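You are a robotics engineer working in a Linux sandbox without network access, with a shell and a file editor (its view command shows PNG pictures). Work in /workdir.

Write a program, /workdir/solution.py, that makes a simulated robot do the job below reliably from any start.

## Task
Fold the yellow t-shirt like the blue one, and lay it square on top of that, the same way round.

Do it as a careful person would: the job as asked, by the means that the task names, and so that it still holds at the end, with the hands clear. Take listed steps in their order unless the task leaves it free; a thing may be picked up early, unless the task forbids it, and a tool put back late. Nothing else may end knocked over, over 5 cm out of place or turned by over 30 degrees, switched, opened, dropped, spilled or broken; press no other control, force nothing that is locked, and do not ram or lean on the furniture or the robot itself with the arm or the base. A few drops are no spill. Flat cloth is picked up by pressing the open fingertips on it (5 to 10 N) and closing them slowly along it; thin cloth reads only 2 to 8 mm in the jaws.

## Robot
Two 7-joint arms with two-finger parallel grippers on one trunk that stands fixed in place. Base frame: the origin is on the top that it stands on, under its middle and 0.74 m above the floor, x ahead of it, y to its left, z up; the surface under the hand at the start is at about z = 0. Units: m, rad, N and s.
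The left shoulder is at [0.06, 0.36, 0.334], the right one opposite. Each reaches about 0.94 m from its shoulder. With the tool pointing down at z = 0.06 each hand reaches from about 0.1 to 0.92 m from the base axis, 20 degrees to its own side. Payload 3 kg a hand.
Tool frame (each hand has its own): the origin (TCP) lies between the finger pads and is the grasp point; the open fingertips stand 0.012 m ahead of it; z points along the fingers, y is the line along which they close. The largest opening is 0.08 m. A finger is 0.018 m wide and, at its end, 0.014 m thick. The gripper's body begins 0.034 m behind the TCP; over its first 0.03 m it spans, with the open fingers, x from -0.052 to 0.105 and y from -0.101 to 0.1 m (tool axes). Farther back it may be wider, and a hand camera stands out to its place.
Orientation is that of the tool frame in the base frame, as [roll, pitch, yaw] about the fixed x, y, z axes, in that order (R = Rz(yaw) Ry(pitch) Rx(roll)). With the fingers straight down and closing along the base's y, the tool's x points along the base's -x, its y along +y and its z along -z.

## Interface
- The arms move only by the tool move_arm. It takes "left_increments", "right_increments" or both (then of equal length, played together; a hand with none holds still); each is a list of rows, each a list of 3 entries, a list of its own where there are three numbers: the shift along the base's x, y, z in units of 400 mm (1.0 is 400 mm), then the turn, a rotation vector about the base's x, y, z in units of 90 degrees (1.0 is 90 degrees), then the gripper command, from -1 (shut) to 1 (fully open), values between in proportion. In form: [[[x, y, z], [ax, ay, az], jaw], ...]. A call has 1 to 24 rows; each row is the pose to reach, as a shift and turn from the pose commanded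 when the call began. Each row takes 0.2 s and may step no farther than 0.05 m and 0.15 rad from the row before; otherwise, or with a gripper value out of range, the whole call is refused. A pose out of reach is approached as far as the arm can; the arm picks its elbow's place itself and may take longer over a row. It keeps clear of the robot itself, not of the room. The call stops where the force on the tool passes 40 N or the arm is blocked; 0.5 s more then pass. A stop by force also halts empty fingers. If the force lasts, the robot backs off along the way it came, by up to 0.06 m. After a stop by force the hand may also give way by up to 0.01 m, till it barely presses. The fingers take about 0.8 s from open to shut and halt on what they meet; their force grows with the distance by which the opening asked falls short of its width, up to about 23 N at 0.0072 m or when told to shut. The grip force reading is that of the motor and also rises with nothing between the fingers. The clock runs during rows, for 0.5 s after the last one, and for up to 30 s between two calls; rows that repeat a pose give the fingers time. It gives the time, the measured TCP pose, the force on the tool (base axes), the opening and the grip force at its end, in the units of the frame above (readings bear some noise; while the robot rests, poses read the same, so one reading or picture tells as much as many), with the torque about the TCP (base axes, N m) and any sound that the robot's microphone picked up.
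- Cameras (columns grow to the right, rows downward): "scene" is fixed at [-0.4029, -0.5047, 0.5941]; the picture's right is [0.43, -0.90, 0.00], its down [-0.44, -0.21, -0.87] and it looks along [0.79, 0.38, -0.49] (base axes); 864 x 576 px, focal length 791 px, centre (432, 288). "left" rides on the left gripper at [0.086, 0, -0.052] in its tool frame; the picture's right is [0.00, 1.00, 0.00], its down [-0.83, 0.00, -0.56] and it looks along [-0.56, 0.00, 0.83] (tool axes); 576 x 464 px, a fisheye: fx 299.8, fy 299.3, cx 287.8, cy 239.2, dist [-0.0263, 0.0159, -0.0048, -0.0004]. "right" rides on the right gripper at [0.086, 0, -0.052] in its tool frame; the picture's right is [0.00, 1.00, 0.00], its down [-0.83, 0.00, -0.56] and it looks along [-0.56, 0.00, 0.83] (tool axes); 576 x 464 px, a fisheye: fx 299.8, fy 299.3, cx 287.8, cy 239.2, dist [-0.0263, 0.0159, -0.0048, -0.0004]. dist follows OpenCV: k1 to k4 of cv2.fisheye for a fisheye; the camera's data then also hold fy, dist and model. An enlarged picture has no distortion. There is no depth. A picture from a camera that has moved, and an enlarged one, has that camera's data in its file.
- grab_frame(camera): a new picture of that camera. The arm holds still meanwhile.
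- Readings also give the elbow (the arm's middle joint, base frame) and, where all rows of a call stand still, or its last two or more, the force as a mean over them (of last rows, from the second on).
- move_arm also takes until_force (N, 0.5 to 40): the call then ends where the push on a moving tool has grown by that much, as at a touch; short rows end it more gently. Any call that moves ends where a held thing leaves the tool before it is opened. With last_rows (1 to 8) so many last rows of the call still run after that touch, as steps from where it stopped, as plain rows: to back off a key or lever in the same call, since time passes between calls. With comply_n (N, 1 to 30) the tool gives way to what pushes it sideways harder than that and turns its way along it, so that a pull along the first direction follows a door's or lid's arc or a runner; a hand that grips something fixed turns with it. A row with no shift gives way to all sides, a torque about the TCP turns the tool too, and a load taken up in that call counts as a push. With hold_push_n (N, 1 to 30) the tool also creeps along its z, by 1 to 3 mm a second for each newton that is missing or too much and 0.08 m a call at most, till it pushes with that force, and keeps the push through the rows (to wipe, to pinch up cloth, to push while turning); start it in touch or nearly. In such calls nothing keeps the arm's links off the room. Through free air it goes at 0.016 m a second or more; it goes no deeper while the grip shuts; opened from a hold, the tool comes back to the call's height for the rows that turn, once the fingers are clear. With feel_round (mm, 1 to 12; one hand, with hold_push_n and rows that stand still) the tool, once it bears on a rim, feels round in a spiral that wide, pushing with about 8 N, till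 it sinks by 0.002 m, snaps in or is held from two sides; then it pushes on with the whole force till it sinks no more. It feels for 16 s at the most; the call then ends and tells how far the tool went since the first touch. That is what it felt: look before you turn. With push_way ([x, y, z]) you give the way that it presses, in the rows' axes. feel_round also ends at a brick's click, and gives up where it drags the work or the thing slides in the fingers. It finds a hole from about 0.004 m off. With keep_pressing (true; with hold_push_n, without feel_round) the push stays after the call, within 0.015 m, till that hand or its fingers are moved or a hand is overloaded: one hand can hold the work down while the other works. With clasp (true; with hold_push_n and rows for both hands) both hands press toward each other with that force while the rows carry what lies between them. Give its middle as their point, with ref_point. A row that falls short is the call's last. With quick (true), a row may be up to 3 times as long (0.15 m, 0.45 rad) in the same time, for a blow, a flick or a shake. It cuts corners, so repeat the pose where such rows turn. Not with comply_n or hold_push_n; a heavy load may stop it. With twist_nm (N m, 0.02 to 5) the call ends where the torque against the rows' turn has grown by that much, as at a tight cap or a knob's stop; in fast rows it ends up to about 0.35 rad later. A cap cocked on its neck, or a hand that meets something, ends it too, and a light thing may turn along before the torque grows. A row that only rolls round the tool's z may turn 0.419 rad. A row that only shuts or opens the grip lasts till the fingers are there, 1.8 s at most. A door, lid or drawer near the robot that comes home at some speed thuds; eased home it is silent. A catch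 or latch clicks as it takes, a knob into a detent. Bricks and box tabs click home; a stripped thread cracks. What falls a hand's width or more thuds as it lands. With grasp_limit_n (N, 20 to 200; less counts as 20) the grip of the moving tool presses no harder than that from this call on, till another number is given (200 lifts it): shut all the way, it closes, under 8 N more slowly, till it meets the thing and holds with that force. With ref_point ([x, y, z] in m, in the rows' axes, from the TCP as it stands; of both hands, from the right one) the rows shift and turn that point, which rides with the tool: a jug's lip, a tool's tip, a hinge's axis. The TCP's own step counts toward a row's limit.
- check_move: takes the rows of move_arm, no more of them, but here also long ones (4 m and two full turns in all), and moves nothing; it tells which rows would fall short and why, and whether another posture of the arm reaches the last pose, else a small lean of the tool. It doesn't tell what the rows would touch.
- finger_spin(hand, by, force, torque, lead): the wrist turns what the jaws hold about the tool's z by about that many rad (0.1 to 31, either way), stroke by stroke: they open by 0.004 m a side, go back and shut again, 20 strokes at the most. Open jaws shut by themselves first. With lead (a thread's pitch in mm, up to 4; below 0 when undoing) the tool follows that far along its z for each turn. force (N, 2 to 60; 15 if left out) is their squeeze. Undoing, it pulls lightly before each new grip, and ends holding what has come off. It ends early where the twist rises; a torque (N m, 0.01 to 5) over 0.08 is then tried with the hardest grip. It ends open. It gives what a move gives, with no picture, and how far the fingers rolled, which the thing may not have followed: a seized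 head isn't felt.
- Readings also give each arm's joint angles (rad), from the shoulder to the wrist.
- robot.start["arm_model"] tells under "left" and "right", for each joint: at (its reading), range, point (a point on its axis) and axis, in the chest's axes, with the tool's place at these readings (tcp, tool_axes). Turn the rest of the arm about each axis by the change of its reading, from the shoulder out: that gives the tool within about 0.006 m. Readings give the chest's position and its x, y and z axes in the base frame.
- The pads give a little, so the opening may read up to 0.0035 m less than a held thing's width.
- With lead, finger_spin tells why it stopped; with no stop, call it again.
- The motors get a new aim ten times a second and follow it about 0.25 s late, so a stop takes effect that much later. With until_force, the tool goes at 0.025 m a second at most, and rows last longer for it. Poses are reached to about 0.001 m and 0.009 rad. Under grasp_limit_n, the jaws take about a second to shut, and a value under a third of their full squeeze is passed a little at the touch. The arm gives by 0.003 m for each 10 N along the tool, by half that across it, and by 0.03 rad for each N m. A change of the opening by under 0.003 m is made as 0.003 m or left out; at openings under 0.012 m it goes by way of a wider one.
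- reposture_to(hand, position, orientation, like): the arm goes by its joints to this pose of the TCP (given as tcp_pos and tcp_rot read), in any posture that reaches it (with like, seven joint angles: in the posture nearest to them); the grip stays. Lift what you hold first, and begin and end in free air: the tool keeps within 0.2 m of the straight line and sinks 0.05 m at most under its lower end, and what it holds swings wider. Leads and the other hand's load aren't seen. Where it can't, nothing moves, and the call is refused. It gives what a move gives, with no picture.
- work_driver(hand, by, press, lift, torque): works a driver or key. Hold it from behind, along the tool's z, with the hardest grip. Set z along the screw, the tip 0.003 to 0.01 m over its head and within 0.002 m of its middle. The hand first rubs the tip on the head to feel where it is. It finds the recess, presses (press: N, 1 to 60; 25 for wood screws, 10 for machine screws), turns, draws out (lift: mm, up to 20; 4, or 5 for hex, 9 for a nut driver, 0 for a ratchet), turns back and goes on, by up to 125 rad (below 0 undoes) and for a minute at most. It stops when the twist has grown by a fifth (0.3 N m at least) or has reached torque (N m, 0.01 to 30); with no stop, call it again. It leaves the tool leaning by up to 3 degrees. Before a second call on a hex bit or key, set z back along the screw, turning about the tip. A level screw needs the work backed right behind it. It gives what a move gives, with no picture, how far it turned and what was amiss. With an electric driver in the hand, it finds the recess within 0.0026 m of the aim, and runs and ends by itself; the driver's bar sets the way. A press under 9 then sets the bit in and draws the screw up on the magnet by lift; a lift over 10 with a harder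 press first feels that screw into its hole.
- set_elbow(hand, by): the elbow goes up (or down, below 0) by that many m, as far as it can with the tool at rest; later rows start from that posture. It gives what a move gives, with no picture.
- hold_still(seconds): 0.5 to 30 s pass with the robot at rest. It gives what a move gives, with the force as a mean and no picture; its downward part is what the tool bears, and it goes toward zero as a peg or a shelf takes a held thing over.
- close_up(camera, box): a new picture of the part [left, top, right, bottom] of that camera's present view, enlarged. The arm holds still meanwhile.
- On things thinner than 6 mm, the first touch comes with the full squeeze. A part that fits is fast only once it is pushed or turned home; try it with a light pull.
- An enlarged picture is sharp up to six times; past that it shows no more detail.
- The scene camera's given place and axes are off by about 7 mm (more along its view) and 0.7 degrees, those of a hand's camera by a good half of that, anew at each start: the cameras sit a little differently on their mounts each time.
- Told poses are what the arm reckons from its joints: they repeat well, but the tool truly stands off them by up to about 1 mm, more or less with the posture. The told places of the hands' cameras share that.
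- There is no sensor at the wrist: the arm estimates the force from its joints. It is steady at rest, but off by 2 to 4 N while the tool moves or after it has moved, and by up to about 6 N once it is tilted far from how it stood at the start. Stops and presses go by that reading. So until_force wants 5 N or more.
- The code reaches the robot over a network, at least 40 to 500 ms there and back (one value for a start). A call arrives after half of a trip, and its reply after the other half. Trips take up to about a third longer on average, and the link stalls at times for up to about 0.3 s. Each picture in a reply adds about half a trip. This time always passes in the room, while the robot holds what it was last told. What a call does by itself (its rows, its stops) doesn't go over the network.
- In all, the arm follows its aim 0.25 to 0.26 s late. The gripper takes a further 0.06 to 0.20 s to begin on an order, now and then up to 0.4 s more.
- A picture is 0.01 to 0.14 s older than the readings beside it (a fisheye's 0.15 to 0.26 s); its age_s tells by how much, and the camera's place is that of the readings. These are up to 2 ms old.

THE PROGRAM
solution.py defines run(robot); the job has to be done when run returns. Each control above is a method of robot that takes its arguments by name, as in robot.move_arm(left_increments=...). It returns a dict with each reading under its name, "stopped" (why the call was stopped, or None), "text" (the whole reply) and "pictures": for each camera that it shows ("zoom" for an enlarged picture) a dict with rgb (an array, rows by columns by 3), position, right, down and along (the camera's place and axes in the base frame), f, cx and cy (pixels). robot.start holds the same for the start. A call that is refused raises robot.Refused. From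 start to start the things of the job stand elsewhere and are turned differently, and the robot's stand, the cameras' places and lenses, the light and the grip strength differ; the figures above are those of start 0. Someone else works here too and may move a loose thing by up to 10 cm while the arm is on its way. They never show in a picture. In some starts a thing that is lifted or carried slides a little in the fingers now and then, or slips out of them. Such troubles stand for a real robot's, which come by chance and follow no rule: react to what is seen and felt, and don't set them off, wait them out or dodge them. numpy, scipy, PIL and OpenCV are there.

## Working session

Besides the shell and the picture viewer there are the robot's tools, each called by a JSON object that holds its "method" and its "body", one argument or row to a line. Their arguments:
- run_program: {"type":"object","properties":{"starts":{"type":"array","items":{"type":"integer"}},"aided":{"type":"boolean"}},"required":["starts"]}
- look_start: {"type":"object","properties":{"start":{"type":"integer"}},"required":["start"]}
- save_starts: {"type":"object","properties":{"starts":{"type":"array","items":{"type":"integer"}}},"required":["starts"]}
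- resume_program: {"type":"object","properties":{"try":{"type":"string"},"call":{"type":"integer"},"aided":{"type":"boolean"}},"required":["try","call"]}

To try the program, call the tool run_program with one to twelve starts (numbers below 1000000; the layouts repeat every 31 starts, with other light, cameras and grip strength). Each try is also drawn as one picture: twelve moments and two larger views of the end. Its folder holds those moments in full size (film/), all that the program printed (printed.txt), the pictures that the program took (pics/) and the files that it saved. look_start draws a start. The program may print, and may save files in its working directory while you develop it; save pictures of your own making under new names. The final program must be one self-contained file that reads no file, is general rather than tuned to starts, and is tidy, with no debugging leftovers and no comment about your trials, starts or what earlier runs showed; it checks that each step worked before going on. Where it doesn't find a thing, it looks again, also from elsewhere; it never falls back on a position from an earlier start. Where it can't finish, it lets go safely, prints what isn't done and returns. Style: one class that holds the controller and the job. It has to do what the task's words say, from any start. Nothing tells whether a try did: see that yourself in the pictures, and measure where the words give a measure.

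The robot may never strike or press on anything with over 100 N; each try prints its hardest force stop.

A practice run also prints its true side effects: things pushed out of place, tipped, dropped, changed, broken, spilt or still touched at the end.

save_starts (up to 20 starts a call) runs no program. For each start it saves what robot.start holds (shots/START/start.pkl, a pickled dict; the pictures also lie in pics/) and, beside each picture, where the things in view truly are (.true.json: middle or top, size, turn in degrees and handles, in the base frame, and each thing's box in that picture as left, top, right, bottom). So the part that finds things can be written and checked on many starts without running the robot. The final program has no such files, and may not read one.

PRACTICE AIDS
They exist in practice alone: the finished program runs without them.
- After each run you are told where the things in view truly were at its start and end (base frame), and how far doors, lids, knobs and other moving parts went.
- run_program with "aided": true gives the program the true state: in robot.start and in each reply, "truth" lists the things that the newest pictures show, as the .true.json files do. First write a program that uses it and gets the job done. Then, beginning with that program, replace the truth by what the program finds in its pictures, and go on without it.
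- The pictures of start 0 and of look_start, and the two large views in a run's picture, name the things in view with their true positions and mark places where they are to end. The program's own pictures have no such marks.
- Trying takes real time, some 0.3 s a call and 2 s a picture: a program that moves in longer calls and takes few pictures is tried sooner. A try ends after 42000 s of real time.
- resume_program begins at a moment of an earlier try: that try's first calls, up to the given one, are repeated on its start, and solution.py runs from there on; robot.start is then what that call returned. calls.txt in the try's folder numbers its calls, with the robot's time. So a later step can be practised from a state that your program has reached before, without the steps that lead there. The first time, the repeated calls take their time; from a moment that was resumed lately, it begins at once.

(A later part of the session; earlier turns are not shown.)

```bash
cd /workdir; sed -n 250,290p src/40_job.py; cat src/00_head.py
```

```text
        """Fold in what still sticks out at the strip's sides; gives the strip and its patch."""
        for _ in range(4):
            _, mask = self.look(0.006)
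            strip = self.fit_box(mask, self.collar)
            rim, across = self.outline(mask), along(strip.heading + np.pi / 2)
            aside = (rim - strip.middle) @ across
            tip, over = rim[np.argmax(np.abs(aside))], np.abs(aside).max() - strip.width / 2
            self.trace("strip", box=np.hstack(strip), over=over, lines=[self.rim_of(strip)])
            past = np.max((strip.middle - rim) @ along(strip.heading)) - strip.length / 2
            self.trace("past", past=past)
            if not (0.402 < strip.length < 0.45 and 0.146 < strip.width < 0.184 and past < 0.018):
                break
            if over < 0.015:
                return strip, mask
            out = across * np.sign((tip - strip.middle) @ across)
            grip = Grip(self.within(mask, tip - 0.007 * out, 0.006), out, 0.026)
            held = grip.place - 0.013 * out
            travel = (held - strip.middle) @ out - strip.width / 2 + np.clip(1.7 * over, 0.04, 0.09)
            way = self.and_off([(*(held - share * travel * out), 0.033 + rise * travel, 0)
                                for share, rise in ((0.15, 0.2), (0.45, 0.35), (0.8, 0.2), (1.0, 0.0))])
            self.put(self.take(*self.either_hand(grip, way)))
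        raise Mess("the shirt's sides are not folded in neatly")

    def end_grips(self, mask, out, bite, least):
        """Two pinches, the left one first, through all layers of the end along out, and how far in they reach."""
        ends = self.end_of(MAP[mask], out)
        inner = (ends @ out).min() - bite
        gaps = np.minimum(ends @ out - inner + 0.008, 0.08)
        return [Grip(end + (inner + gap / 2 - end @ out) * out, out, gap, 0.14 * bite, True, 0.11, least)
                for end, gap in zip(ends, gaps)], inner

    def fold_in_half(self):
        """Carry the strip's hem over to its collar, having drawn it in till both hands reach that far."""
        strip, mask = self.tuck_in()
        out = -along(strip.heading)
        pair, inner = self.end_grips(mask, out, 0.025 + 0.007 * self.failures, 0.0023)
        rest = self.end_of(MAP[mask], -out)
        landing = rest.mean(0) + max(0.011, 0.433 - strip.length) * out - [0.006, 0]
        radius, aside = (inner - landing @ out) / 2, (landing - (pair[0].place + pair[1].place) / 2) @ left_of(out)
        pulls = np.maximum(abs(landing[1]) - np.array([0.175, 0.21, 0.245, 0.275]), 0.0) / abs(out[1])
        crease = landing + (radius + 0.01) * out + np.outer([-0.09, 0, 0.09], left_of(out))
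"""Shake out a crumpled t-shirt, fold it like the blue one and lay it on that pile."""
from collections import namedtuple
from contextlib import suppress
from itertools import product

import cv2
import numpy as np
from scipy import ndimage
from scipy.optimize import least_squares
from scipy.spatial.transform import Rotation

HANDS = ("left", "right")
SIDE = {"left": 1.0, "right": -1.0}
OTHER = {"left": "right", "right": "left"}

# The right arm with all joints at zero, from its shoulder; the left one is its mirror image.
SHOULDER = np.array([0.06, -0.36, 0.334])
JOINT_POINTS = np.array([[0, 0, 0], [0, 0, 0], [0, 0, 0.316], [0.0825, 0, 0.316], [0, 0, 0.7], [0, 0, 0.7],
                         [-0.088, 0, 0.907]])
JOINT_LOW = np.array([-2.7, -1.6, -2.0, 0.75, -2.7, -0.4, -3.5])
JOINT_HIGH = np.array([2.7, 1.6, 2.0, 2.93, 2.7, 3.0, 1.95])
# Balls that cover an arm: the joint that carries each, its offset from that joint's point, its radius.
BALLS = np.array([
    [0, 0, 0, -0.27, 0.09], [0, 0, 0, -0.13, 0.065], [0, 0, 0.065, 0, 0.065], [0, 0, -0.065, 0, 0.065],
    [1, 0, 0, 0.11, 0.075], [1, 0, 0, 0.21, 0.062], [2, 0.0825, 0.06, 0, 0.062], [2, 0.0825, -0.06, 0, 0.062],
    [3, -0.0825, 0, 0.09, 0.062], [4, 0, 0, -0.2, 0.068], [4, 0, 0, -0.1, 0.085], [4, 0, 0.075, -0.01, 0.052],
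    [4, 0, -0.075, -0.01, 0.052], [5, 0, 0, 0, 0.055], [5, -0.088, 0, -0.015, 0.055], [6, 0, 0, -0.135, 0.06],
    [6, 0, 0.068, -0.067, 0.04], [6, 0, -0.068, -0.067, 0.04], [6, -0.012, 0, -0.06, 0.042],
    [6, 0.086, 0, -0.056, 0.033], [6, 0, 0, -0.012, 0.024]])
TRUNK_BALLS, WRIST_BALLS, HAND_BALLS = slice(0, 5), slice(11, None), slice(16, 20)
MAST = np.array([-0.04, 0.0])
TIP = 0.012
FINGERS_DOWN = np.diag([-1.0, 1.0, -1.0])
UP = np.eye(7)[2]

# How dearly a hand's yaw, tilt and roll may depart from those asked.
LOOSE, HOLDING, AIMING = (0.1, 0.4, 0.4), (1.5, 1.0, 1.0), (2.0, 10.0, 10.0)
PINCHING, PUSHING = (2.0, 2.6, 60.0), (30.0, 8.0, 60.0)

# The grid of all top views, and the heights of the floor and of the pile's top.
CELL = 0.002
MAP = np.stack(np.meshgrid(np.arange(0.0, 0.72, CELL), np.arange(-1.0, 1.0, CELL), indexing="ij"), 2)
FLOOR, PILE_TOP = -0.74, 0.04

# The flat shirt, as depth below the collar's tips and distance from the middle line.
LENGTH = 0.425
COLLAR = np.array([[0.014, 0.06], [0.0, 0.051], [0.012, 0.0], [0.0, -0.051], [0.014, -0.06]])
SHOULDER_SEAM, ARMPIT = np.array([0.043, 0.135]), np.array([0.183, 0.15])
SLEEVE_EDGES = np.array([[0.015, 0.042], [0.072, 0.1]])
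CREASE_GRIP, SHOULDER_GRIP = np.array([0.05, 0.094]), np.array([0.061, 0.125])
NECKLINE = ((0.062, 0.045), (0.079, 0.059))

# The jaws read more than this when a pinch has caught any cloth, the shirt's front and back, and a folded side too.
ONE_LAYER, BOTH_LAYERS, WITH_FLAP = 0.0008, 0.0026, 0.0055
# The folded shirt's width between its creases.
WIDTH = 0.164
# The time in seconds after which the shirt is not begun anew.
PATIENCE = 3700

# A folded shirt, with the heading of its collar end; a flat one, with the axes of its depth and side as rows of frame.
Box = namedtuple("Box", "middle heading length width")
Lie = namedtuple("Lie", "collar frame shape corners error")
# Where cloth is laid: the middle of the hands that lay it, the heading in which it trails, and how awkward that is.
Spot = namedtuple("Spot", "middle heading cost")
# A pinch: where, the line along which the jaws close, their gap, the height under the cloth, whether the finger at
# the back of that line keeps its place, the roll that sets the other finger lower, and the least that it must catch.
Grip = namedtuple("Grip", "place out gap level anchored roll least", defaults=(0.0, True, 0.0, ONE_LAYER))


def unit(v):
    v = np.asarray(v, float)
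    return v / (np.linalg.norm(v) + 1e-12)


def heading(v):
    return float(np.arctan2(v[1], v[0]))


def along(angle):
    return np.array([np.cos(angle), np.sin(angle)])


def left_of(v):
    return v[..., ::-1] * [-1, 1]


def axes_of(angle):
    """The matrix that turns level vectors by that angle."""
    return np.column_stack([along(angle), along(angle + np.pi / 2)])


def wrap(angle):
    return (angle + np.pi) % (2 * np.pi) - np.pi


def tool_axes(angles):
    """The tool's axes for yaw, tilt (about the closing line) and roll; all zero is fingers down, camera behind."""
    angles = np.asarray(angles, float)
    turns = Rotation.from_euler("ZYX", angles.reshape(-1, 3)).as_matrix()
    return (turns @ FINGERS_DOWN).reshape(angles.shape + (3,))


class Trouble(Exception):
    """A step did not go as meant; it is tried again from a fresh look."""


class Mess(Trouble):
    """The shirt is not in the shape that a step needs; it has to be shaken out anew."""


class NoWay(Trouble):
    """A planned move is not safe, and nothing has moved."""


class ShirtFolder:
    """The controller of both arms and the job. A pose is x, y, z, yaw, tilt, roll and the jaws' opening."""

    def __init__(self, robot):
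        self.robot = robot
        self.state = robot.start
        self.pose = {}
        self.opening = {h: 0.08 for h in HANDS}
        self.walls = np.array([-0.21, 0.62, -0.56, 0.56])
        self.room = np.ones(MAP.shape[:2])
        self.table = self.pile = self.pile_home = self.shirt_at = self.collar = None
        self.face_up = 0.0
        self.failures = 0
        self.chance = np.random.default_rng(0)
        self.read(robot.start)

    def trace(self, *words, **things):
        pass
```

```bash
cd /workdir; for s in 192 193 194 195 196 197 198 199 200 201 202 203; do echo "== $s"; cat runs/058_start$s/printed.txt | cut -c1-150; ls runs/058_start$s/pics | grep -c png; ls runs/058_start$s/pics | grep png | tail -3; done
```

```text
== 192
Step stack has failed: a pinch caught too little.
Step check has failed: the collar does not show in the middle.
Step fold_side has failed: the shirt does not come to lie flat.
Step stack has failed: a pinch caught too little.
Step stack has failed: a pinch caught too little.
Step stack has failed: a pinch caught too little.
Step check has failed: the shirt is not folded neatly.
Done: the yellow shirt lies folded on the blue one.
141
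784_zoom.png
790_zoom.png
791_zoom.png
== 193
Step stack has failed: the shirt is not folded neatly.
Step check has failed: the shirt does not lie square on the pile.
Step stack has failed: a pinch caught too little.
Step stack has failed: a pinch caught too little.
Step check has failed: the shirt does not lie smooth.
Step fold_side has failed: a pinch caught too little.
Step fold_side has failed: a pinch caught too little.
Step fold_side has failed: the shirt does not come to lie flat.
Step check has failed: the shirt is not folded neatly.
Step fold_side has failed: a pinch caught too little.
Step fold_side has failed: a pinch caught too little.
Step fold_side has failed: the shirt does not come to lie flat.
Step open_out has failed: the shirt slipped from the fingers.
Step check has failed: the collar does not show in the middle.
Step check has failed: the shirt does not lie smooth.
Step check has failed: the shirt is not of the blue one's size.
Not done: the yellow shirt does not lie neatly folded on the blue one.
263
976_right.png
986_left.png
988_left.png
== 194
Step open_out has failed: stopped in row 13 (left hand): the held thing left the tool; the commanded pose is now the measured one.
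Step stack has failed: a pinch caught too little.
Done: the yellow shirt lies folded on the blue one.
50
272_zoom.png
274_zoom.png
288_zoom.png
== 195
Step check has failed: the shirt does not lie square on the pile.
Done: the yellow shirt lies folded on the blue one.
53
324_zoom.png
327_zoom.png
341_zoom.png
== 196
Done: the yellow shirt lies folded on the blue one.
35
204_zoom.png
211_zoom.png
213_zoom.png
== 197
Step stack has failed: a hand met the table too hard.
Step check has failed: the collar does not show in the middle.
Step fold_side has failed: the shirt does not come to lie flat.
Step open_out has failed: the shirt slipped from the fingers.
Step fold_side has failed: the shirt does not come to lie flat.
Step shake_out has failed: the shirt does not come to hang by its corners.
Step shake_out has failed: the shirt slipped from the fingers.
Step stack has failed: a pinch caught too little.
Step stack has failed: a pinch caught too little.
Step check has failed: the shirt does not lie square on the pile.
Step fold_side has failed: a pinch caught too little.
Step fold_side has failed: the shirt does not come to lie flat.
Step shake_out has failed: the shirt slipped from the fingers.
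Step shake_out has failed: the shirt slipped from the fingers.
Step check has failed: the shirt does not lie square on the pile.
Not done: the yellow shirt does not lie neatly folded on the blue one.
273
983_right.png
986_zoom.png
989_zoom.png
== 198
Step stack has failed: a hand met the table too hard.
Done: the yellow shirt lies folded on the blue one.
33
182_zoom.png
189_zoom.png
190_zoom.png
== 199
Step fold_side has failed: a pinch caught too little.
Step fold_side has failed: the shirt does not come to lie flat.
Step shake_out has failed: the shirt does not come to hang by its corners.
Step shake_out has failed: the shirt slipped from the fingers.
Step stack has failed: a pinch caught too little.
Done: the yellow shirt lies folded on the blue one.
89
529_zoom.png
535_zoom.png
536_zoom.png
== 200
Step fold_side has failed: the shirt does not come to lie flat.
Step stack has failed: the shirt is not folded neatly.
Step open_out has failed: the shirt does not lie spread between its corners.
Step check has failed: the shirt is not of the blue one's size.
Step fold_in_half has failed: the shirt's sides are not folded in neatly.
Done: the yellow shirt lies folded on the blue one.
213
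970_zoom.png
984_zoom.png
997_zoom.png
== 201
Step check has failed: the shirt is not of the blue one's size.
Step fold_side has failed: the shirt does not come to lie flat.
Step stack has failed: the shirt is not folded neatly.
Done: the yellow shirt lies folded on the blue one.
118
660_zoom.png
663_zoom.png
677_zoom.png
== 202
Step stack has failed: the shirt is not folded neatly.
Step shake_out has failed: something stands under a hand.
Step shake_out has failed: something stands under a hand.
Step fold_in_half has failed: a pinch caught too little.
Step stack has failed: the shirt is not folded neatly.
Done: the yellow shirt lies folded on the blue one.
72
382_zoom.png
384_zoom.png
400_zoom.png
== 203
Done: the yellow shirt lies folded on the blue one.
24
132_zoom.png
134_zoom.png
153_zoom.png
```

```bash
cd /workdir; head -5 runs/058_start193/calls.txt | cut -c1-200; grep -n "hold_still" runs/058_start193/calls.txt | cut -c1-140 | head -40; cat dev/oncheck.py; cat dev/mont.py; ls dev
```

```text
1 2.8 s move_arm
2 3.0 s grab_frame
3 3.2 s grab_frame
4 5.7 s move_arm
5 5.8 s close_up
106:106 307.9 s hold_still
283:283 844.9 s hold_still
289:289 859.6 s hold_still
388:388 1161.3 s hold_still
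404:404 1224.2 s hold_still
421:421 1294.3 s hold_still
428:428 1317.3 s hold_still
548:548 1657.6 s hold_still
558:558 1681.3 s hold_still
585:585 1769.8 s hold_still
746:746 2244.3 s hold_still
752:752 2264.1 s hold_still
837:837 2494.9 s hold_still
858:858 2569.1 s hold_still
874:874 2621.2 s hold_still
956:956 2829.2 s hold_still
1088:1088 3214.8 s hold_still
1093:1093 3232.6 s hold_still
1219:1219 3624.2 s hold_still
1225:1225 3645.7 s hold_still
1404:1404 4164.7 s hold_still
1410:1410 4180.4 s hold_still
"""evaluate the check's measures on all zoom pictures in which the yellow shirt lies on the pile"""
import sys,re; sys.path[:0]=['/workdir/dev','/workdir']
import numpy as np, cv2, glob, vis, os
from solution import *
np.set_printoptions(precision=3,suppress=True,linewidth=200)
class X(ShirtFolder):
    def __init__(s): pass
    def trace(s,*w,**k):
        k.pop('lines',0); print('   ',w[0],*(f'{a}={np.round(b,3)}' for a,b in k.items()))
    def look(s,height=.004): return s.p,s.yellow(s.top_view(s.p,height))
    def inspect(s,level):
        try: return super().inspect(level)
        except Mess: print('    not neat'); p,m=s.look(level+.01); return p,m,s.fit_box(m,s.collar)
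ims=[]
for r in sys.argv[1:]:
    d=f"/workdir/runs/{r.replace('_','_start')}"; L=open(d+'/log.txt').read()
    v=np.array(re.findall(r'folding.* pile=\[([^]]*)\]',L)[-1].split(),float); x=X(); x.pile=Box(v[:2],*v[2:])
    for f in sorted(glob.glob(d+'/pics/*zoom.png'))[-6:]:
        x.p=vis.load(f); m=x.look(.045)[1]
        if not m.any() or np.linalg.norm(MAP[m].mean(0)-v[:2])>.05: continue
        if getattr(x,'last',None) is not None and (m^x.last).sum()<60: continue
        x.last=m; x.collar=v[2]; print(r,os.path.basename(f))
        try: x.check(); print('    OK')
        except Mess as e: print('   ',e)
        R=.16; N=320; g=np.stack(np.meshgrid(np.linspace(R,-R,N),np.linspace(R,-R,N),indexing='ij'),2)@axes_of(v[2]).T+v[:2]
        im=np.ascontiguousarray(x.sample(x.p,np.dstack([g,np.full(g.shape[:2],0.045)]))[...,::-1]); cv2.putText(im,f'{r} {os.path.basename(f)[:3]}',(4,16),0,.55,(255,0,255),1)
        h=(np.array([v[4],v[3]])/2/R*N/2).astype(int); cv2.rectangle(im,tuple(N//2-h),tuple(N//2+h),(255,255,0),1); ims.append(im)
ims+=[ims[0]*0]*(-len(ims)%5)
cv2.imwrite('tmp/a.png',np.vstack([np.hstack(ims[i:i+5]) for i in range(0,len(ims),5)]))
"""mont.py cols scale files..."""
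import sys,cv2,numpy as np,os
c=int(sys.argv[1]); sc=float(sys.argv[2]); ims=[]
for f in sys.argv[3:]:
    im=cv2.resize(cv2.imread(f),None,fx=sc,fy=sc,interpolation=cv2.INTER_AREA); cv2.putText(im,f.replace('runs/','').replace('start','').replace('pics/','')[:-4],(3,12),0,.42,(255,0,255),1); ims.append(im)
H=max(i.shape[0] for i in ims); W=max(i.shape[1] for i in ims)
ims=[np.pad(i,((0,H-i.shape[0]),(0,W-i.shape[1]),(0,0))) for i in ims]; ims+=[ims[0]*0]*(-len(ims)%c)
cv2.imwrite('/workdir/tmp/a.png',np.vstack([np.hstack(ims[i:i+c]) for i in range(0,len(ims),c)]))
aims.py
base.py
build.sh
carry.py
corners.py
cpinch.py
crop.py
devbase.py
direct.py
dry.py
dryall.py
dryall.sh
dryearly.py
e1.py
e10.py
e11.py
e12.py
e13.py
e14.py
e15.py
e16.py
e17.py
e18.py
e19.py
e2.py
e3.py
e4.py
e5.py
e6.py
e7.py
e8.py
e9.py
endpile.py
final.py
first.py
fits.py
flaps.py
held.py
kin.py
lat.py
laymap.py
lg.sh
lies.py
lieview.py
m.py
middraw.py
mock.py
mont.py
necks.py
necktest.py
neckview.py
oncheck.py
onpile.py
pileerr.py
presses.py
res.py
seq.py
side.py
slant.py
slants.py
slantview.py
spikes.py
spikes2.py
spots.py
stage.py
synth.py
synth2.py
tips.py
turns.py
vis.py
z.py
```

```bash
cd /workdir; cat src/30_cloth.py; cat src/25_shirt.py
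```

```text
    # ------------------------------------------------------------ hands at work

    def at(self, hand, place, height, yaw=None, tilt=0.0, opening=None):
        """A pose for a hand; yaw and opening stay as they are unless given."""
        now = self.pose[hand]
        return np.array([*place[:2], height, now[3] if yaw is None else yaw, tilt, 0.0,
                         now[6] if opening is None else opening])

    def go(self, route, stiffness, step=0.045):
        """Plan and follow a route whose poses have the same stiffness for both hands."""
        self.follow(self.clear([(route, stiffness)]), step)

    def clear(self, options, detour=False, easy=1.2, patience=1):
        """The planned form of the first easy one of some routes, or else of the easiest."""
        least, best = np.inf, None
        for route, stiffness in options:
            cost, eased = self.plan(route, {h: stiffness for h in route}, detour, patience)
            if cost < least:
                least, best = cost, eased
            if least < easy * len(route) ** 2:
                break
        if best is None:
            raise NoWay("no clear way for the arms")
        return best

    def reach(self, hand, place, least=0.33):
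        """How awkward a place on the table is for a hand: 0 where it is neither too near nor too far."""
        radius = np.linalg.norm(np.asarray(place) - self.shoulder(hand), axis=-1)
        crowding = 0.24 - np.linalg.norm(np.asarray(place) - self.shoulder(OTHER[hand]), axis=-1)
        return np.maximum(0, np.maximum.reduce([least - radius, radius - 0.77, crowding]))

    def between(self, hand, first, last):
        """A pose halfway between two, turned much like the lower one, that keeps away from the hand's shoulder."""
        pose = (first + last) / 2
        pose[3] += 0.35 * (last[3] - first[3]) * np.sign(first[2] - last[2])
        arm = pose[:2] - self.shoulder(hand)
        pose[:2] += unit(arm) * max(0, 0.4 - np.linalg.norm(arm))
        return pose

    def parking(self, places, levels):
        """Routes that raise the hands to look down at places: both at once, or either of them first."""
        route = {}
        for h, pose in self.pose.items():
            risen = np.r_[pose[:2], max(pose[2], min(pose[2] + 0.05, 0.14)), pose[3:]]
            end = self.at(h, places[h], levels[h], yaw=0.0, tilt=0.87 - levels[h], opening=0.08)
            if np.abs(end - pose).max() > 0.025:
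                route[h] = [risen, self.between(h, risen, end), end]
        options = [(route, [HOLDING, LOOSE, AIMING])]
        if len(route) == 2:
            for late in HANDS:
                in_turn = {h: poses[:1] + poses if h == late else poses + poses[-1:] for h, poses in route.items()}
                options.append((in_turn, [HOLDING, LOOSE, LOOSE, AIMING]))
        return options

    def park(self, over=None, height=0.52):
        """Raise both hands to look down, each at its half of the table or one of them at a place; gives that hand."""
        low, high = self.walls[2:] + [0.19, -0.19]
        places, near = {h: (0.38, np.clip(0.34 * SIDE[h], low, high)) for h in HANDS}, None
        if over is not None:
            near = HANDS[int(over[1] < np.clip(0, low + 0.42, high - 0.42))]
            places[near] = (np.clip(over[0] + 0.03, 0.36, 0.42), np.clip(over[1], low, high))
            places[OTHER[near]] = (0.38, np.clip(-SIDE[near] * max(0.34, 0.42 - SIDE[near] * over[1]), low, high))
        for attempt in range(3):
            options = self.parking(places, {h: height if h == near else 0.52 for h in HANDS})
            try:
                if options[0][0]:
                    self.follow(self.clear(options, patience=1 + 2 * attempt))
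                break
            except Trouble:
                if attempt == 2:
                    raise
                self.free_arms()
        for h in HANDS:
            if abs(self.state[h + "_joint angles"][2]) > 0.5:
                self.straighten(h, self.pose[h])
        return near

    def free_arms(self):
        """Bring each hand by itself, turned as it may, to open air in front of its shoulder."""
        for h in sorted(HANDS, key=lambda h: -self.pose[h][2]):
            ends = [self.at(h, (x, y * SIDE[h]), z) for x, y, z in product((0.38, 0.3), (0.22, 0.32), (0.4, 0.25))]
            risen = self.at(h, self.pose[h], max(self.pose[h][2], 0.12))
            with suppress(NoWay):
                self.follow(self.clear([({h: [risen, end]}, [LOOSE] * 2) for end in ends]))
                self.straighten(h, self.pose[h])

    def straighten(self, hand, pose):
        """Go to a pose by the joints, with the elbow upright."""
        turn = heading(pose[:2] - self.shoulder(hand)) * -SIDE[hand]
        orientation = Rotation.from_matrix(tool_axes(pose[3:6])).as_euler("xyz")
        with suppress(self.robot.Refused):
            self.read(self.robot.reposture_to(hand=hand, position=pose[:3].tolist(), orientation=orientation.tolist(),
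                                              like=[turn, -0.4, 0, 2.0, 0, 2.0, turn]))

    def approach(self, options, **effort):
        """The route for the best of some options, each the hands' grips and ways onward (x, y, z, turn, roll)."""
        routes = []
        for grips, ways in options:
            route = {}
            for h, grip in grips.items():
                yaw = heading(grip.out) + np.pi / 2
                route[h] = [np.array([*grip.place, height, yaw, 0.0, grip.roll, grip.gap])
                            for height in (max(grip.level, PILE_TOP) + 0.05, grip.level + TIP + 0.004)]
                route[h] += [np.array([*row[:3], yaw + row[3], 0.0, sum(row[4:]), 0.0]) for row in ways.get(h, ())]
            routes.append((route, [LOOSE, HOLDING, PINCHING] + [HOLDING] * (len(route[h]) - 2)))
        try:
            return self.clear(routes, True, **effort)
        except NoWay:
            if any(self.holds(h) for h in HANDS):
                raise
            self.park()
            return self.clear(routes, True, **effort)

    def press(self, route, push=6.0):
        """Go down an approach, and lower the open fingertips till they bear on the cloth or skim the bare table.

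        The force reading wavers on a hard top, so a push is also judged by how far the arm gives under it.
        Each new attempt at a step skims the table more closely."""
        self.follow({h: poses[:2] for h, poses in route.items()})
        idle = {h: self.state[h + "_ft_force"][2] for h in route}
        goals = {h: poses[2] + 0.002 * UP for h, poses in route.items()}
        skim = 0.0015 - 0.0006 * min(self.failures, 2)
        lowest = {h: skim + np.abs(tool_axes(goal[3:6])[2]) @ [0.009, goal[6] / 2 + 0.01, TIP]
                  for h, goal in goals.items()}
        gives = {h: 0.0008 * np.linalg.norm(goal[:2] - self.shoulder(h)) for h, goal in goals.items()}
        touched = self.feel(goals, 6, 8)
        if max(self.pose[h][2] - goals[h][2] for h in route) > 0.016:
            raise Trouble("something stands under a hand")
        aims = {h: (self.pose if touched else goals)[h][2] for h in route}
        drops = {h: 0.001 if touched else 0.0042 for h in route}
        for _ in range(8):
            drops = {h: min(drop, self.pose[h][2] - lowest[h]) for h, drop in drops.items()}
            aims = {h: aim - drops.get(h, 0) for h, aim in aims.items()}
            if self.send({h: self.pose[h] - np.outer([0.6, 1.0], drop * UP) for h, drop in drops.items()})["stopped"]:
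                raise Trouble("a hand met the table too hard")
            pushes = {h: max(self.state[h + "_ft_force"][2] - idle[h], (self.pose[h][2] - aims[h]) / gives[h])
                      for h in route}
            self.trace("press", z=np.array([self.pose[h][2] for h in route]) * 1000, push=np.array([self.state[h + "_ft_force"][2] - idle[h] for h in route]), gave=np.array([self.pose[h][2] - aims[h] for h in route]) * 1000)
            drops = {h: np.clip((push - now) * gives[h], -0.0015, 0.003) for h, now in pushes.items()
                     if now > 1.7 * push or now < 0.7 * push and self.pose[h][2] > lowest[h] + 0.0002}
            if not drops:
                return

    def either_hand(self, grip, way):
        """The options for one hand's work, the hand that reaches better first."""
        places = np.vstack([grip.place, way[:, :2]])
        costs = {h: self.reach(h, places).max() + self.reach(h, grip.place, 0.42) - 0.02 * SIDE[h] * places[:, 1].mean()
                 for h in HANDS}
        return [({h: grip}, {h: way}) for h in sorted(HANDS, key=costs.get)]

    def take(self, *options, **effort):
        """Pinch the cloth as in the best of the options; gives the poses of the ways onward."""
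        route = self.approach(options, **effort)
        grips = next(grips for grips, _ in options if grips.keys() == route.keys()
                     and all(np.allclose(grips[h].place, route[h][1, :2]) for h in grips))
        self.press(route)
        rows, steps = {}, int(max(grip.gap for grip in grips.values()) / 0.009)
        for h, grip in grips.items():
            rows[h] = np.tile(self.pose[h], (steps + 2, 1))
            rows[h][:, 6] = np.r_[np.linspace(grip.gap, 0.0125, steps + 1)[1:], 0, 0]
            shares = np.minimum(1 - rows[h][:, 6] / grip.gap, 0.85)
            rows[h][:, :2] -= np.outer(shares * (grip.gap / 2 if grip.anchored else 0.003), grip.out)
        if self.send(rows)["stopped"] and self.send({h: self.pose[h][None] for h in grips})["stopped"]:
            raise Trouble("a hand met the table too hard")
        self.trace("pinched")
        if not all(self.holds(h, grip.least) for h, grip in grips.items()):
            self.put({h: self.pose[h] + np.outer([0, 0.03], [*(grip.anchored * grip.out), 1, 0, 0, 0, 0])
                      for h, grip in grips.items()})
            raise Trouble("a pinch caught too little")
        return {h: poses[3:] for h, poses in route.items()}

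    def holds(self, hand, least=ONE_LAYER):
        return self.opening[hand] == 0 and least < self.state[hand + "_width"] < 0.025

    def release(self, hands, opening=0.04):
        self.send({h: np.r_[self.pose[h][:6], opening][None] for h in hands})

    @staticmethod
    def and_off(way, sweep=0.04):
        """A way with one more row, that far on and 3 cm up, for the hand to leave by."""
        way = np.vstack([way, way[-1]])
        way[-1, :3] += [*(sweep * unit(way[-2, :2] - way[-4, :2])), 0.03]
        return way

    def put(self, route, step=0.025):
        """Follow a route, and open the jaws on its last leg, so that the pinched edge falls forward."""
        self.follow({h: poses[:-1] for h, poses in route.items()}, step)
        shares = np.tile([0, 0, 0.1, 0.45, 0.8, 1.0], (7, 1)).T
        shares[:, 2] **= 3
        rows = {h: self.pose[h] + shares * np.clip(poses[-1] - poses[-2], -0.15, 0.15) for h, poses in route.items()}
        self.send({h: np.column_stack([poses[:, :6], np.full(len(poses), 0.025)]) for h, poses in rows.items()})

    def let_go(self):
        """Bring whatever hangs from the hands down to the table, and open them."""
        high = sorted((h for h in HANDS if self.holds(h) and self.pose[h][2] > 0.1), key=lambda h: abs(self.pose[h][1]))
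        for h in HANDS:
            if self.opening[h] < 0.02 and h not in high[:1]:
                self.release([h])
        for h in high[:1]:
            spot = self.free_spot()
            way = [self.at(h, spot, max(self.pose[h][2], 0.3)), self.at(h, spot - [0.04, 0], 0.08)]
            with suppress(Trouble, self.robot.Refused):
                self.go({h: way}, [LOOSE] * 2)
            self.shirt_at = self.pose[h][:2]
            self.release([h])

    def free_spot(self, lean=0.0):
        """A place on the table that both hands reach well, with free room round it and round a point that far left."""
        spots = np.column_stack([np.full(41, 0.38), np.linspace(-0.2, 0.2, 41)])
        middle = np.clip(0, *(self.walls[2:] + [0.55, -0.55]))
        room = np.minimum(self.room_at(spots), self.room_at(spots + [0, lean]))
        return spots[np.argmax(np.minimum(room, 0.15) - 0.2 * np.abs(spots[:, 1] - middle))]

    def stretch(self, limit):
        """Draw the hands apart, to a limit or till the cloth is taut; gives their distance without the stretch."""
        hand = min(HANDS, key=lambda h: abs(self.pose[h][1]))
        apart = self.pose[hand][:3] - self.pose[OTHER[hand]][:3]
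        self.feel({hand: self.pose[hand] + np.r_[limit * unit(apart) - apart, 0, 0, 0, 0]}, 6, 5)
        self.trace("state", span=np.linalg.norm(self.pose["left"][:3] - self.pose["right"][:3]))
        if not all(self.holds(h) for h in HANDS):
            raise Mess("the shirt slipped from the fingers")
        return 0.93 * np.linalg.norm(self.pose["left"][:3] - self.pose["right"][:3])

    @staticmethod
    def placed(middles, angles, point):
        """A point, given as ahead and to the left, of each of many things that lie at those places and headings."""
        ahead = along(angles).T
        return middles + point[0] * ahead + point[1] * left_of(ahead)

    def find_spot(self, span, trail, cloth, wanted):
        """Where to lay cloth held by two hands: their middle and the heading in which it trails away from them.

        cloth lists its points as distance outward and to the left, and how far each may lie past the table's edge;
        both hands should reach the point wanted."""
        x, y, angle = (g.ravel() for g in np.meshgrid(np.arange(0.15, 0.4, 0.01), np.arange(-0.6, 0.6, 0.01),
                                                      np.arange(-0.3, 0.31, 0.05)))
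        middles = np.column_stack([x, y])
        cost = 0.04 * angle ** 2 + 0.01 * np.abs(y) - 0.1 * np.minimum(x, 0.3)
        cost += 0.4 * sum(self.reach(h, self.placed(middles, angle, wanted)) for h in HANDS)
        far, right, left = self.table
        for *point, overhang in cloth:
            points = self.placed(middles, angle, point)
            cost += np.maximum(0, 0.035 - self.room_at(points))
            cost += np.maximum(0, points[:, 0] - min(far + overhang, self.walls[1] - 0.05))
        for h in HANDS:
            end, start = (self.placed(middles, angle, (outward, SIDE[h] * span / 2)) for outward in (0.02, trail))
            near, wide = (np.linalg.norm(points - self.shoulder(h), axis=1) for points in (end, start))
            cost += 0.3 * self.reach(h, end) + np.maximum(0, 0.25 - near) + 0.5 * np.maximum(0, wide - 0.74)
            cost += np.maximum(0, start[:, 0] - self.walls[1] + 0.06)
            cost += 2 * np.maximum(0, np.maximum(end[:, 1] - left, right - end[:, 1]) + 0.09)
        best = np.argmin(cost)
        self.trace("spot", x=x[best], y=y[best], angle=angle[best], cost=cost[best])
        return Spot(middles[best], angle[best], cost[best])

    def laying(self, spot, span, depth, turn):
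        """The hands' way, as rows of x, y, z, turn, that hangs cloth free and trails it onto the table at a spot."""
        way = {}
        for h in HANDS:
            end = spot.middle + axes_of(spot.heading) @ [0, SIDE[h] * span / 2]
            first = min(depth + 0.04, (self.walls[1] - 0.06 - end[0]) / np.cos(spot.heading))
            stations = [(first - 0.02, depth + 0.07), (first, depth + 0.015), (0.85 * first, 0.8 * depth), (0.05, 0.04),
                        (0.02, 0.022)]
            way[h] = [(*(end + outward * along(spot.heading)), height, turn) for outward, height in stations]
        return way

    def lay(self, spot, span, depth):
        """Lay down what the two hands hold, and let go."""
        turn = wrap(spot.heading + np.pi / 2 - heading(self.pose["left"][:2] - self.pose["right"][:2]))
        way = self.laying(spot, span, depth, turn)
        route = {h: [self.at(h, row, row[2], self.pose[h][3] + row[3]) for row in way[h]] for h in HANDS}
        route = self.clear([(route, [stiffness] * 5) for stiffness in (HOLDING, LOOSE)])
        self.follow({h: poses[:1] for h, poses in route.items()}, 0.04)
        self.trace("hanging")
        self.follow({h: poses[1:] for h, poses in route.items()}, 0.03)
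        self.release(route)

    # ----------------------------------------------------------- reading shapes

    @staticmethod
    def outline(mask):
        """The points round a patch, in order and about 4 mm apart."""
        contour = max(cv2.findContours(mask.astype(np.uint8), cv2.RETR_EXTERNAL, cv2.CHAIN_APPROX_NONE)[0], key=len)
        return MAP[contour[::2, 0, 1], contour[::2, 0, 0]]

    @staticmethod
    def tip_of(mask, way):
        """The point of a patch that lies farthest along a way, and the way in which the patch points there."""
        points = MAP[mask]
        tip = points[np.argmax(points @ way)]
        return tip, unit(tip - points[np.linalg.norm(points - tip, axis=1) < 0.05].mean(0))

    @staticmethod
    def end_of(points, way):
        """Where two lines just inside a patch's sides, the left one first, leave its end that lies along a way."""
        axes = axes_of(heading(way))
        depth, side = (points @ axes).T
        band = side[np.abs(depth - np.percentile(depth, 99.5) + 0.055) < 0.015]
        if band.size < 400:
            raise Mess("the shirt has no broad end")
        lines = np.percentile(band, [99, 1]) + [-0.015, 0.015]
        return np.array([axes @ [depth[np.abs(side - line) < 0.006].max(initial=depth.min()), line]
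                         for line in lines])

    @staticmethod
    def distances(points, corners):
        """From each point to the nearest side of a polygon."""
        sides = np.roll(corners, -1, 0) - corners
        offsets = points[:, None] - corners
        share = np.clip((offsets * sides).sum(2) / ((sides * sides).sum(1) + 1e-12), 0, 1)
        return np.linalg.norm(offsets - share[..., None] * sides, axis=2).min(1)

    @staticmethod
    def far_sleeve(far_pit, swing, sleeve):
        """The outline, as depth and side, from the far armpit round the sleeve and along the collar."""
        shoulder, armpit = SHOULDER_SEAM + [0, far_pit - ARMPIT[1]], np.array([ARMPIT[0], far_pit])
        cuff = [root + sleeve * axes_of(swing) @ edge for root, edge in zip((armpit, shoulder), SLEEVE_EDGES)]
        return [armpit, *cuff, shoulder, *COLLAR]

    def fit_outline(self, mask, outline, guesses, leeway):
        """The outline(*shape), lying across in front of the robot with its neck either way, that best matches a patch.

        Each guess is a usual shape and how far it lies turned."""
        rim, leeway = self.outline(mask)[::2], np.array(leeway)
        outside = ndimage.distance_transform_edt(~mask) * CELL
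        model = outline(*guesses[0][0])
        counts = np.ceil(np.linalg.norm(np.roll(model, -1, 0) - model, axis=1) / 0.03).astype(int)

        def frame(angle, side):
            return axes_of(angle).T * [[1], [side]]

        def placed(values, side):
            corners = values[:2] + outline(*values[3:]) @ frame(values[2], side)
            return corners, self.spread(np.vstack([corners, corners[:1]]), counts)

        def misses(values, side, usual):
            corners, marks = placed(values, side)
            back = ndimage.map_coordinates(outside, ((marks - MAP[0, 0]) / CELL).T, order=1, mode="nearest")
            strain = (values[3:] - usual) / leeway
            return np.r_[self.distances(rim, corners), back, 0.005 * strain * (1 + strain ** 2)]

        fits = []
        for (usual, slant), side, turn, shift in product(guesses, (1, -1), (-0.25, 0.0, 0.25), (0.0, 0.02)):
            start = np.r_[0, 0, turn - side * (np.pi / 2 + slant), usual]
            start[:2] = rim.mean(0) - placed(start, side)[1].mean(0) + [shift, 0]
            fits.append((least_squares(misses, start, args=(side, usual), loss="soft_l1", f_scale=0.003, max_nfev=15,
                                       x_scale=np.r_[0.02, 0.02, 0.1, leeway]), side))
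        fit, side = min(fits, key=lambda f: f[0].cost)
        self.trace("fits", costs=np.array([1e3 * min(f.cost for f, s in fits if s == k) for k in (1, -1)]))
        return Lie(fit.x[:2], frame(fit.x[2], side), fit.x[3:], placed(fit.x, side)[0],
                   np.sqrt(np.sum(fit.fun ** 2) / len(rim)))

    def fit_slanting(self, mask):
        """The shirt lying doubled along the line from its far hem corner to its near cuff or shoulder."""
        def outline(hem_depth, hem_side, end_depth, end_side, swing, sleeve, flap_turn, flap):
            hem, end = np.array([hem_depth, hem_side]), np.array([end_depth, end_side])
            other_hem = hem + flap * along(2 * heading(end - hem) + np.pi / 2 + flap_turn)
            return np.array([hem, *self.far_sleeve(ARMPIT[1], swing, sleeve),
                             (0.036, max(0.75 * end_side, -SHOULDER_SEAM[1])), end, hem, other_hem, end])

        guesses = [((LENGTH - 0.02, ARMPIT[1] + 0.01, *end, 0.0, 1.06, 0.0, 0.28), slant)
                   for end, slant in (((0.1, -0.23), 0.87), ((0.03, -0.14), 0.65))]
        return self.fit_outline(mask, outline, guesses, (0.035, 0.03, 0.03, 0.035, 0.2, 0.12, 0.15, 0.02))

    def fit_flat(self, mask):
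        """The shirt lying flat with its near side folded in."""
        def outline(near_top, near_hem, far_pit, far_hem, near_length, far_length, swing, sleeve):
            shoulder = np.interp(near_top, (COLLAR[0, 1], SHOULDER_SEAM[1]), (COLLAR[0, 0], SHOULDER_SEAM[0]))
            return np.array([(near_length, -near_hem), (far_length, far_hem), *self.far_sleeve(far_pit, swing, sleeve),
                             (shoulder, -near_top)])

        return self.fit_outline(mask, outline, [((0.095, 0.095, ARMPIT[1], ARMPIT[1], LENGTH, LENGTH, 0.0, 0.9), 0.0)],
                                (0.03, 0.05, 0.015, 0.045, 0.03, 0.03, 0.25, 0.5))

    def neckline(self, picture, collar, frame, height, arc, leeway):
        """How clearly an arc of the deep front neckline shows, and how far off within a leeway in millimetres, at a
        collar whose depth and side run along frame's rows."""
        grid = np.stack(np.meshgrid(np.arange(-0.03, 0.13, 0.001), np.arange(-0.1, 0.1, 0.001), indexing="ij"), 2)
        image = self.sample(picture, np.dstack([collar + grid @ frame, np.full(grid.shape[:2], height)]))
        brightness = np.log(image.astype(np.float32).mean(2) + 4)
        dd, dn, nn = (ndimage.gaussian_filter(brightness, 2.0, order) for order in ((2, 0), (1, 1), (0, 2)))
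        shifts = np.array(list(product(range(-leeway, leeway + 1), repeat=2)))[:, None]
        angles = np.linspace(*arc, 40)
        scores = []
        for deep, wide in NECKLINE:
            line = np.column_stack([0.012 + (deep - 0.012) * np.cos(angles), wide * np.sin(angles)])
            d, n = (normal := np.array([wide * np.cos(angles), (deep - 0.012) * np.sin(angles)])) / np.hypot(*normal)
            cells = tuple(np.moveaxis(np.round((line - grid[0, 0]) / 0.001).astype(int) + shifts, 2, 0))
            scores.append(np.clip(d * d * dd[cells] + 2 * d * n * dn[cells] + n * n * nn[cells], -0.008, 0.008).mean(1))
        score = np.mean(scores, 0) / 0.008
        return score.max(), shifts[np.argmax(score), 0] * 0.001

    def fit_box(self, mask, collar):
        """The rectangle that best matches a folded shirt whose collar end has about that heading."""
        rim = self.outline(mask)
        angle = np.radians(cv2.minAreaRect(rim.astype(np.float32))[2])
        angle = collar + (angle - collar + np.pi / 4) % (np.pi / 2) - np.pi / 4
        spans = np.ptp(np.percentile(MAP[mask] @ axes_of(angle), [2, 98], axis=0), axis=0)
        fit = least_squares(lambda v: self.beyond(Box(v[:2], *v[2:]), rim), np.r_[MAP[mask].mean(0), angle, spans],
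                            loss="soft_l1", f_scale=0.003, x_scale=[1, 1, 10, 1, 1])
        return Box(fit.x[:2], *fit.x[2:])

    @staticmethod
    def bounds(mask, angle):
        """The least rectangle with that heading that holds a patch."""
        low, high = np.percentile(MAP[mask] @ axes_of(angle), [0.03, 99.97], axis=0)
        return Box(axes_of(angle) @ (low + high) / 2, angle, *(high - low))

    @staticmethod
    def beyond(box, points):
        """How far points lie outside a rectangle; below zero inside."""
        return (np.abs((points - box.middle) @ axes_of(box.heading)) - [box.length / 2, box.width / 2]).max(-1)
```

```bash
cd /workdir; cat dev/vis.py | head -40; cat src/20_sight.py; sed -n 275,292p runs/058_start193/calls.txt
```

```text
import cv2, json, pickle, glob, os, sys
import numpy as np
def load(png):
    p = json.load(open(png[:-4] + '.json'))
    p = {k: (np.array(v) if isinstance(v, list) else v) for k, v in p.items()}
    p['rgb'] = cv2.imread(png)[:, :, ::-1].copy()
    return p
def project(p, P):
    d = np.asarray(P, float) - p['position']
    x, y, z = d @ p['right'], d @ p['down'], d @ p['along']
    if p.get('model') == 'fisheye':
        r = np.hypot(x, y) + 1e-12
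        th = np.arctan2(r, z); k = p['dist']
        td = th * (1 + k[0] * th**2 + k[1] * th**4 + k[2] * th**6 + k[3] * th**8)
        u, v = p['f'] * td * x / r + p['cx'], p['fy'] * td * y / r + p['cy']
        bad = th > 1.2
    else:
        u, v = p['f'] * x / z + p['cx'], p['f'] * y / z + p['cy']; bad = z <= 0
    return np.where(bad, -1e4, u), np.where(bad, -1e4, v)
def ortho(p, z=0.0, xr=(-0.2, 0.85), yr=(-0.9, 0.9), res=0.002, grid=True):
    xs = np.arange(xr[1], xr[0], -res); ys = np.arange(yr[1], yr[0], -res)
    X, Y = np.meshgrid(xs, ys, indexing='ij')
    u, v = project(p, np.stack([X, Y, np.full_like(X, z)], -1))
    im = cv2.remap(p['rgb'], (u - .5).astype(np.float32), (v - .5).astype(np.float32), cv2.INTER_LINEAR)
    if grid:
        for x in np.arange(np.ceil(xr[0] * 10) / 10, xr[1], 0.1):
            for y in np.arange(np.ceil(yr[0] * 10) / 10, yr[1], 0.1):
                cv2.circle(im, (int(round((yr[1] - y) / res)), int(round((xr[1] - x) / res))), 1, (255, 255, 255), -1)
            cv2.putText(im, f'{x:.1f}', (2, int((xr[1] - x) / res) + 4), 0, 0.4, (0, 255, 255), 1)
        for y in np.arange(np.ceil(yr[0] * 10) / 10, yr[1], 0.1):
            cv2.putText(im, f'{y:.1f}', (int((yr[1] - y) / res) - 12, 12), 0, 0.4, (0, 255, 255), 1)
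    return im
def save(name, rgb): cv2.imwrite(name, np.ascontiguousarray(rgb[:, :, ::-1]))
def montage(ims, cols, w=None, labels=None):
    out = []
    H = None
    for i, im in enumerate(ims):
        if isinstance(im, str):
            lab = os.path.basename(im)[:-4]; im = cv2.imread(im)[:, :, ::-1]
        else: lab = ''

    # ------------------------------------------------------------------ seeing

    def photo(self, hand):
        return self.robot.grab_frame(camera=hand)["pictures"][hand]

    @staticmethod
    def sample(picture, points):
        """The picture's colours at a sheet of points in the base frame; black where it does not show them."""
        x, y, z = ((points - picture["position"]) @ np.array(picture[axis]) for axis in ("right", "down", "along"))
        radius = np.hypot(x, y) + 1e-9
        angle = np.minimum(np.arctan2(radius, z), 1.5)
        if picture.get("model") == "fisheye":
            bent = angle * np.polyval(np.r_[picture["dist"][::-1], 1], angle ** 2) + 9 * (angle > 1.0)
        else:
            bent = np.tan(angle)
        u = picture["cx"] - 0.5 + picture["f"] * bent * x / radius
        v = picture["cy"] - 0.5 + picture.get("fy", picture["f"]) * bent * y / radius
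        return cv2.remap(picture["rgb"], u.astype(np.float32), v.astype(np.float32), cv2.INTER_LINEAR)

    def top_view(self, picture, height):
        """The picture as a map of the level plane at that height."""
        return self.sample(picture, np.dstack([MAP, np.full(MAP.shape[:2], height)]))

    @staticmethod
    def tints(image):
        """Redness, yellowness and brightness, as logarithms so that shade does not change the first two."""
        red, green, blue = np.moveaxis(np.log(cv2.GaussianBlur(image.astype(np.float32), (0, 0), 0.7) + 4), 2, 0)
        return red - green, green - blue, green

    @staticmethod
    def largest(mask):
        """The largest patch of a mask, without its holes."""
        labels, count = ndimage.label(ndimage.binary_opening(mask, iterations=1))
        if not count:
            return labels > 0
        return ndimage.binary_fill_holes(labels == 1 + np.argmax(np.bincount(labels.ravel())[1:]))

    def yellow(self, image):
        redness, yellowness, _ = self.tints(image)
        core = self.largest((yellowness > 0.72) & (redness < 0.5))
        if core.sum() < 100:
            return core & False
        return self.largest((yellowness > np.median(yellowness[core]) - 0.33) & (redness < 0.55)
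                            & ndimage.binary_dilation(core, iterations=10))

    def blue(self, image):
        redness, yellowness, _ = self.tints(image)
        return (redness < -0.15) & (yellowness < -0.02) & (redness + yellowness < -0.35)

    def map_table(self, pictures):
        """Find the table's edges, the walls beyond them and the room left between the things on it."""
        view = np.where(MAP[..., 1:] > 0, *(self.top_view(pictures[h], 0.0) for h in HANDS))
        redness, _, brightness = self.tints(view)
        x, y = MAP[:, 0, 0], MAP[0, :, 1]
        shirt = ndimage.binary_dilation(self.yellow(view), iterations=5)
        for h in HANDS:
            half = SIDE[h] * y > 0
            redness[:, half] -= np.median(redness[np.ix_((x > 0.15) & (x < 0.45), half & (np.abs(y) < 0.45))])
        wood = (np.abs(ndimage.uniform_filter(redness, 5)) < 0.085) & (brightness > 2.5)
        top = wood | shirt | ndimage.binary_dilation(self.largest(self.blue(view)), iterations=12)

        def edge(places, share, start):
            beyond = places[(places > start) & (share < 0.4)]
            return beyond.min() if beyond.size else places.max()

        far = edge(x, top[:, np.abs(y) < 0.45].mean(1), 0.3)
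        across = top[(x > 0.15) & (x < far - 0.02)].mean(0)
        left, right = edge(y, across, 0.4), -edge(-y, across, 0.4)
        self.table = np.array([far, right, left])
        front = 1.0 if far < 0.56 and self.floor_shows(pictures, far) else far
        self.walls = np.array([min(far - 0.725, -0.2), front, right - 0.02, left + 0.02])
        inside = (x < far - 0.01)[:, None] & (y > right + 0.01) & (y < left - 0.01)
        things = ndimage.binary_opening(inside & ~wood & ~shirt, iterations=4)
        self.room = ndimage.distance_transform_edt(~things & (self.beyond(self.pile, MAP) > 0)) * CELL

    def room_at(self, points):
        """How far points on the table are from the nearest thing."""
        cells = np.moveaxis((np.atleast_2d(points) - MAP[0, 0]) / CELL, -1, 0)
        return ndimage.map_coordinates(self.room, cells, order=0, mode="nearest")

    def floor_shows(self, pictures, far):
        """Whether both cameras see the same floor beyond the table's far edge, so that no wall stands there."""
        eye = np.mean([pictures[h]["position"] for h in HANDS], 0)
        start = eye[0] + (far + 0.015 - eye[0]) * (eye[2] - FLOOR) / eye[2]
        floor = np.stack(np.meshgrid(start + np.arange(0, 0.26, 0.004), np.arange(-0.6, 0.6, 0.004), FLOOR,
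                                     indexing="ij"), 3)[:, :, 0]
        grains = []
        for h in HANDS:
            brightness = self.tints(self.sample(pictures[h], floor))[2]
            grains.append(np.clip(brightness - cv2.GaussianBlur(brightness, (0, 0), 4), -0.05, 0.05))
        match = cv2.matchTemplate(grains[0], grains[1][8:-8, 8:-8], cv2.TM_CCOEFF_NORMED).max()
        self.trace("floor", match=match)
        return match > 0.22

    def find_pile(self, picture):
        """The rectangle round the blue shirt, whose collar end is the one with seams; None unless all of it shows."""
        view = self.top_view(picture, PILE_TOP - 0.004)
        whole = self.largest(self.blue(view))
        mask = ndimage.binary_opening(whole, iterations=5)
        if mask.sum() * CELL ** 2 < 0.03:
            return None
        _, sides, angle = cv2.minAreaRect(MAP[mask].astype(np.float32))
        box = self.fit_box(mask, np.radians(angle + 90 * (sides[1] > sides[0])))
        brightness = self.tints(view)[2]
        lines = np.maximum(cv2.GaussianBlur(brightness, (0, 0), 3) - cv2.GaussianBlur(brightness, (0, 0), 1), 0)
        ahead, aside = np.moveaxis((MAP - box.middle) @ axes_of(box.heading), 2, 0)
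        ends = [np.mean(lines[(np.abs(way * ahead - box.length / 2 + 0.05) < 0.025) & (np.abs(aside) < 0.045)] ** 2)
                for way in (1, -1)]
        self.trace("pile", ends=np.sqrt(ends))
        return self.bounds(whole & (self.beyond(box, MAP) < 0.014), wrap(box.heading + np.pi * (ends[1] > ends[0])))
275 796.2 s close_up
276 827.6 s move_arm
277 830.9 s move_arm
278 832.0 s move_arm
279 833.0 s move_arm
280 834.9 s move_arm
281 838.8 s move_arm
282 842.7 s move_arm
283 844.9 s hold_still
284 849.1 s move_arm
285 851.3 s move_arm
286 854.6 s move_arm
287 858.1 s move_arm
288 858.2 s close_up
289 859.6 s hold_still
290 861.7 s move_arm
291 861.8 s grab_frame
292 862.0 s grab_frame
```

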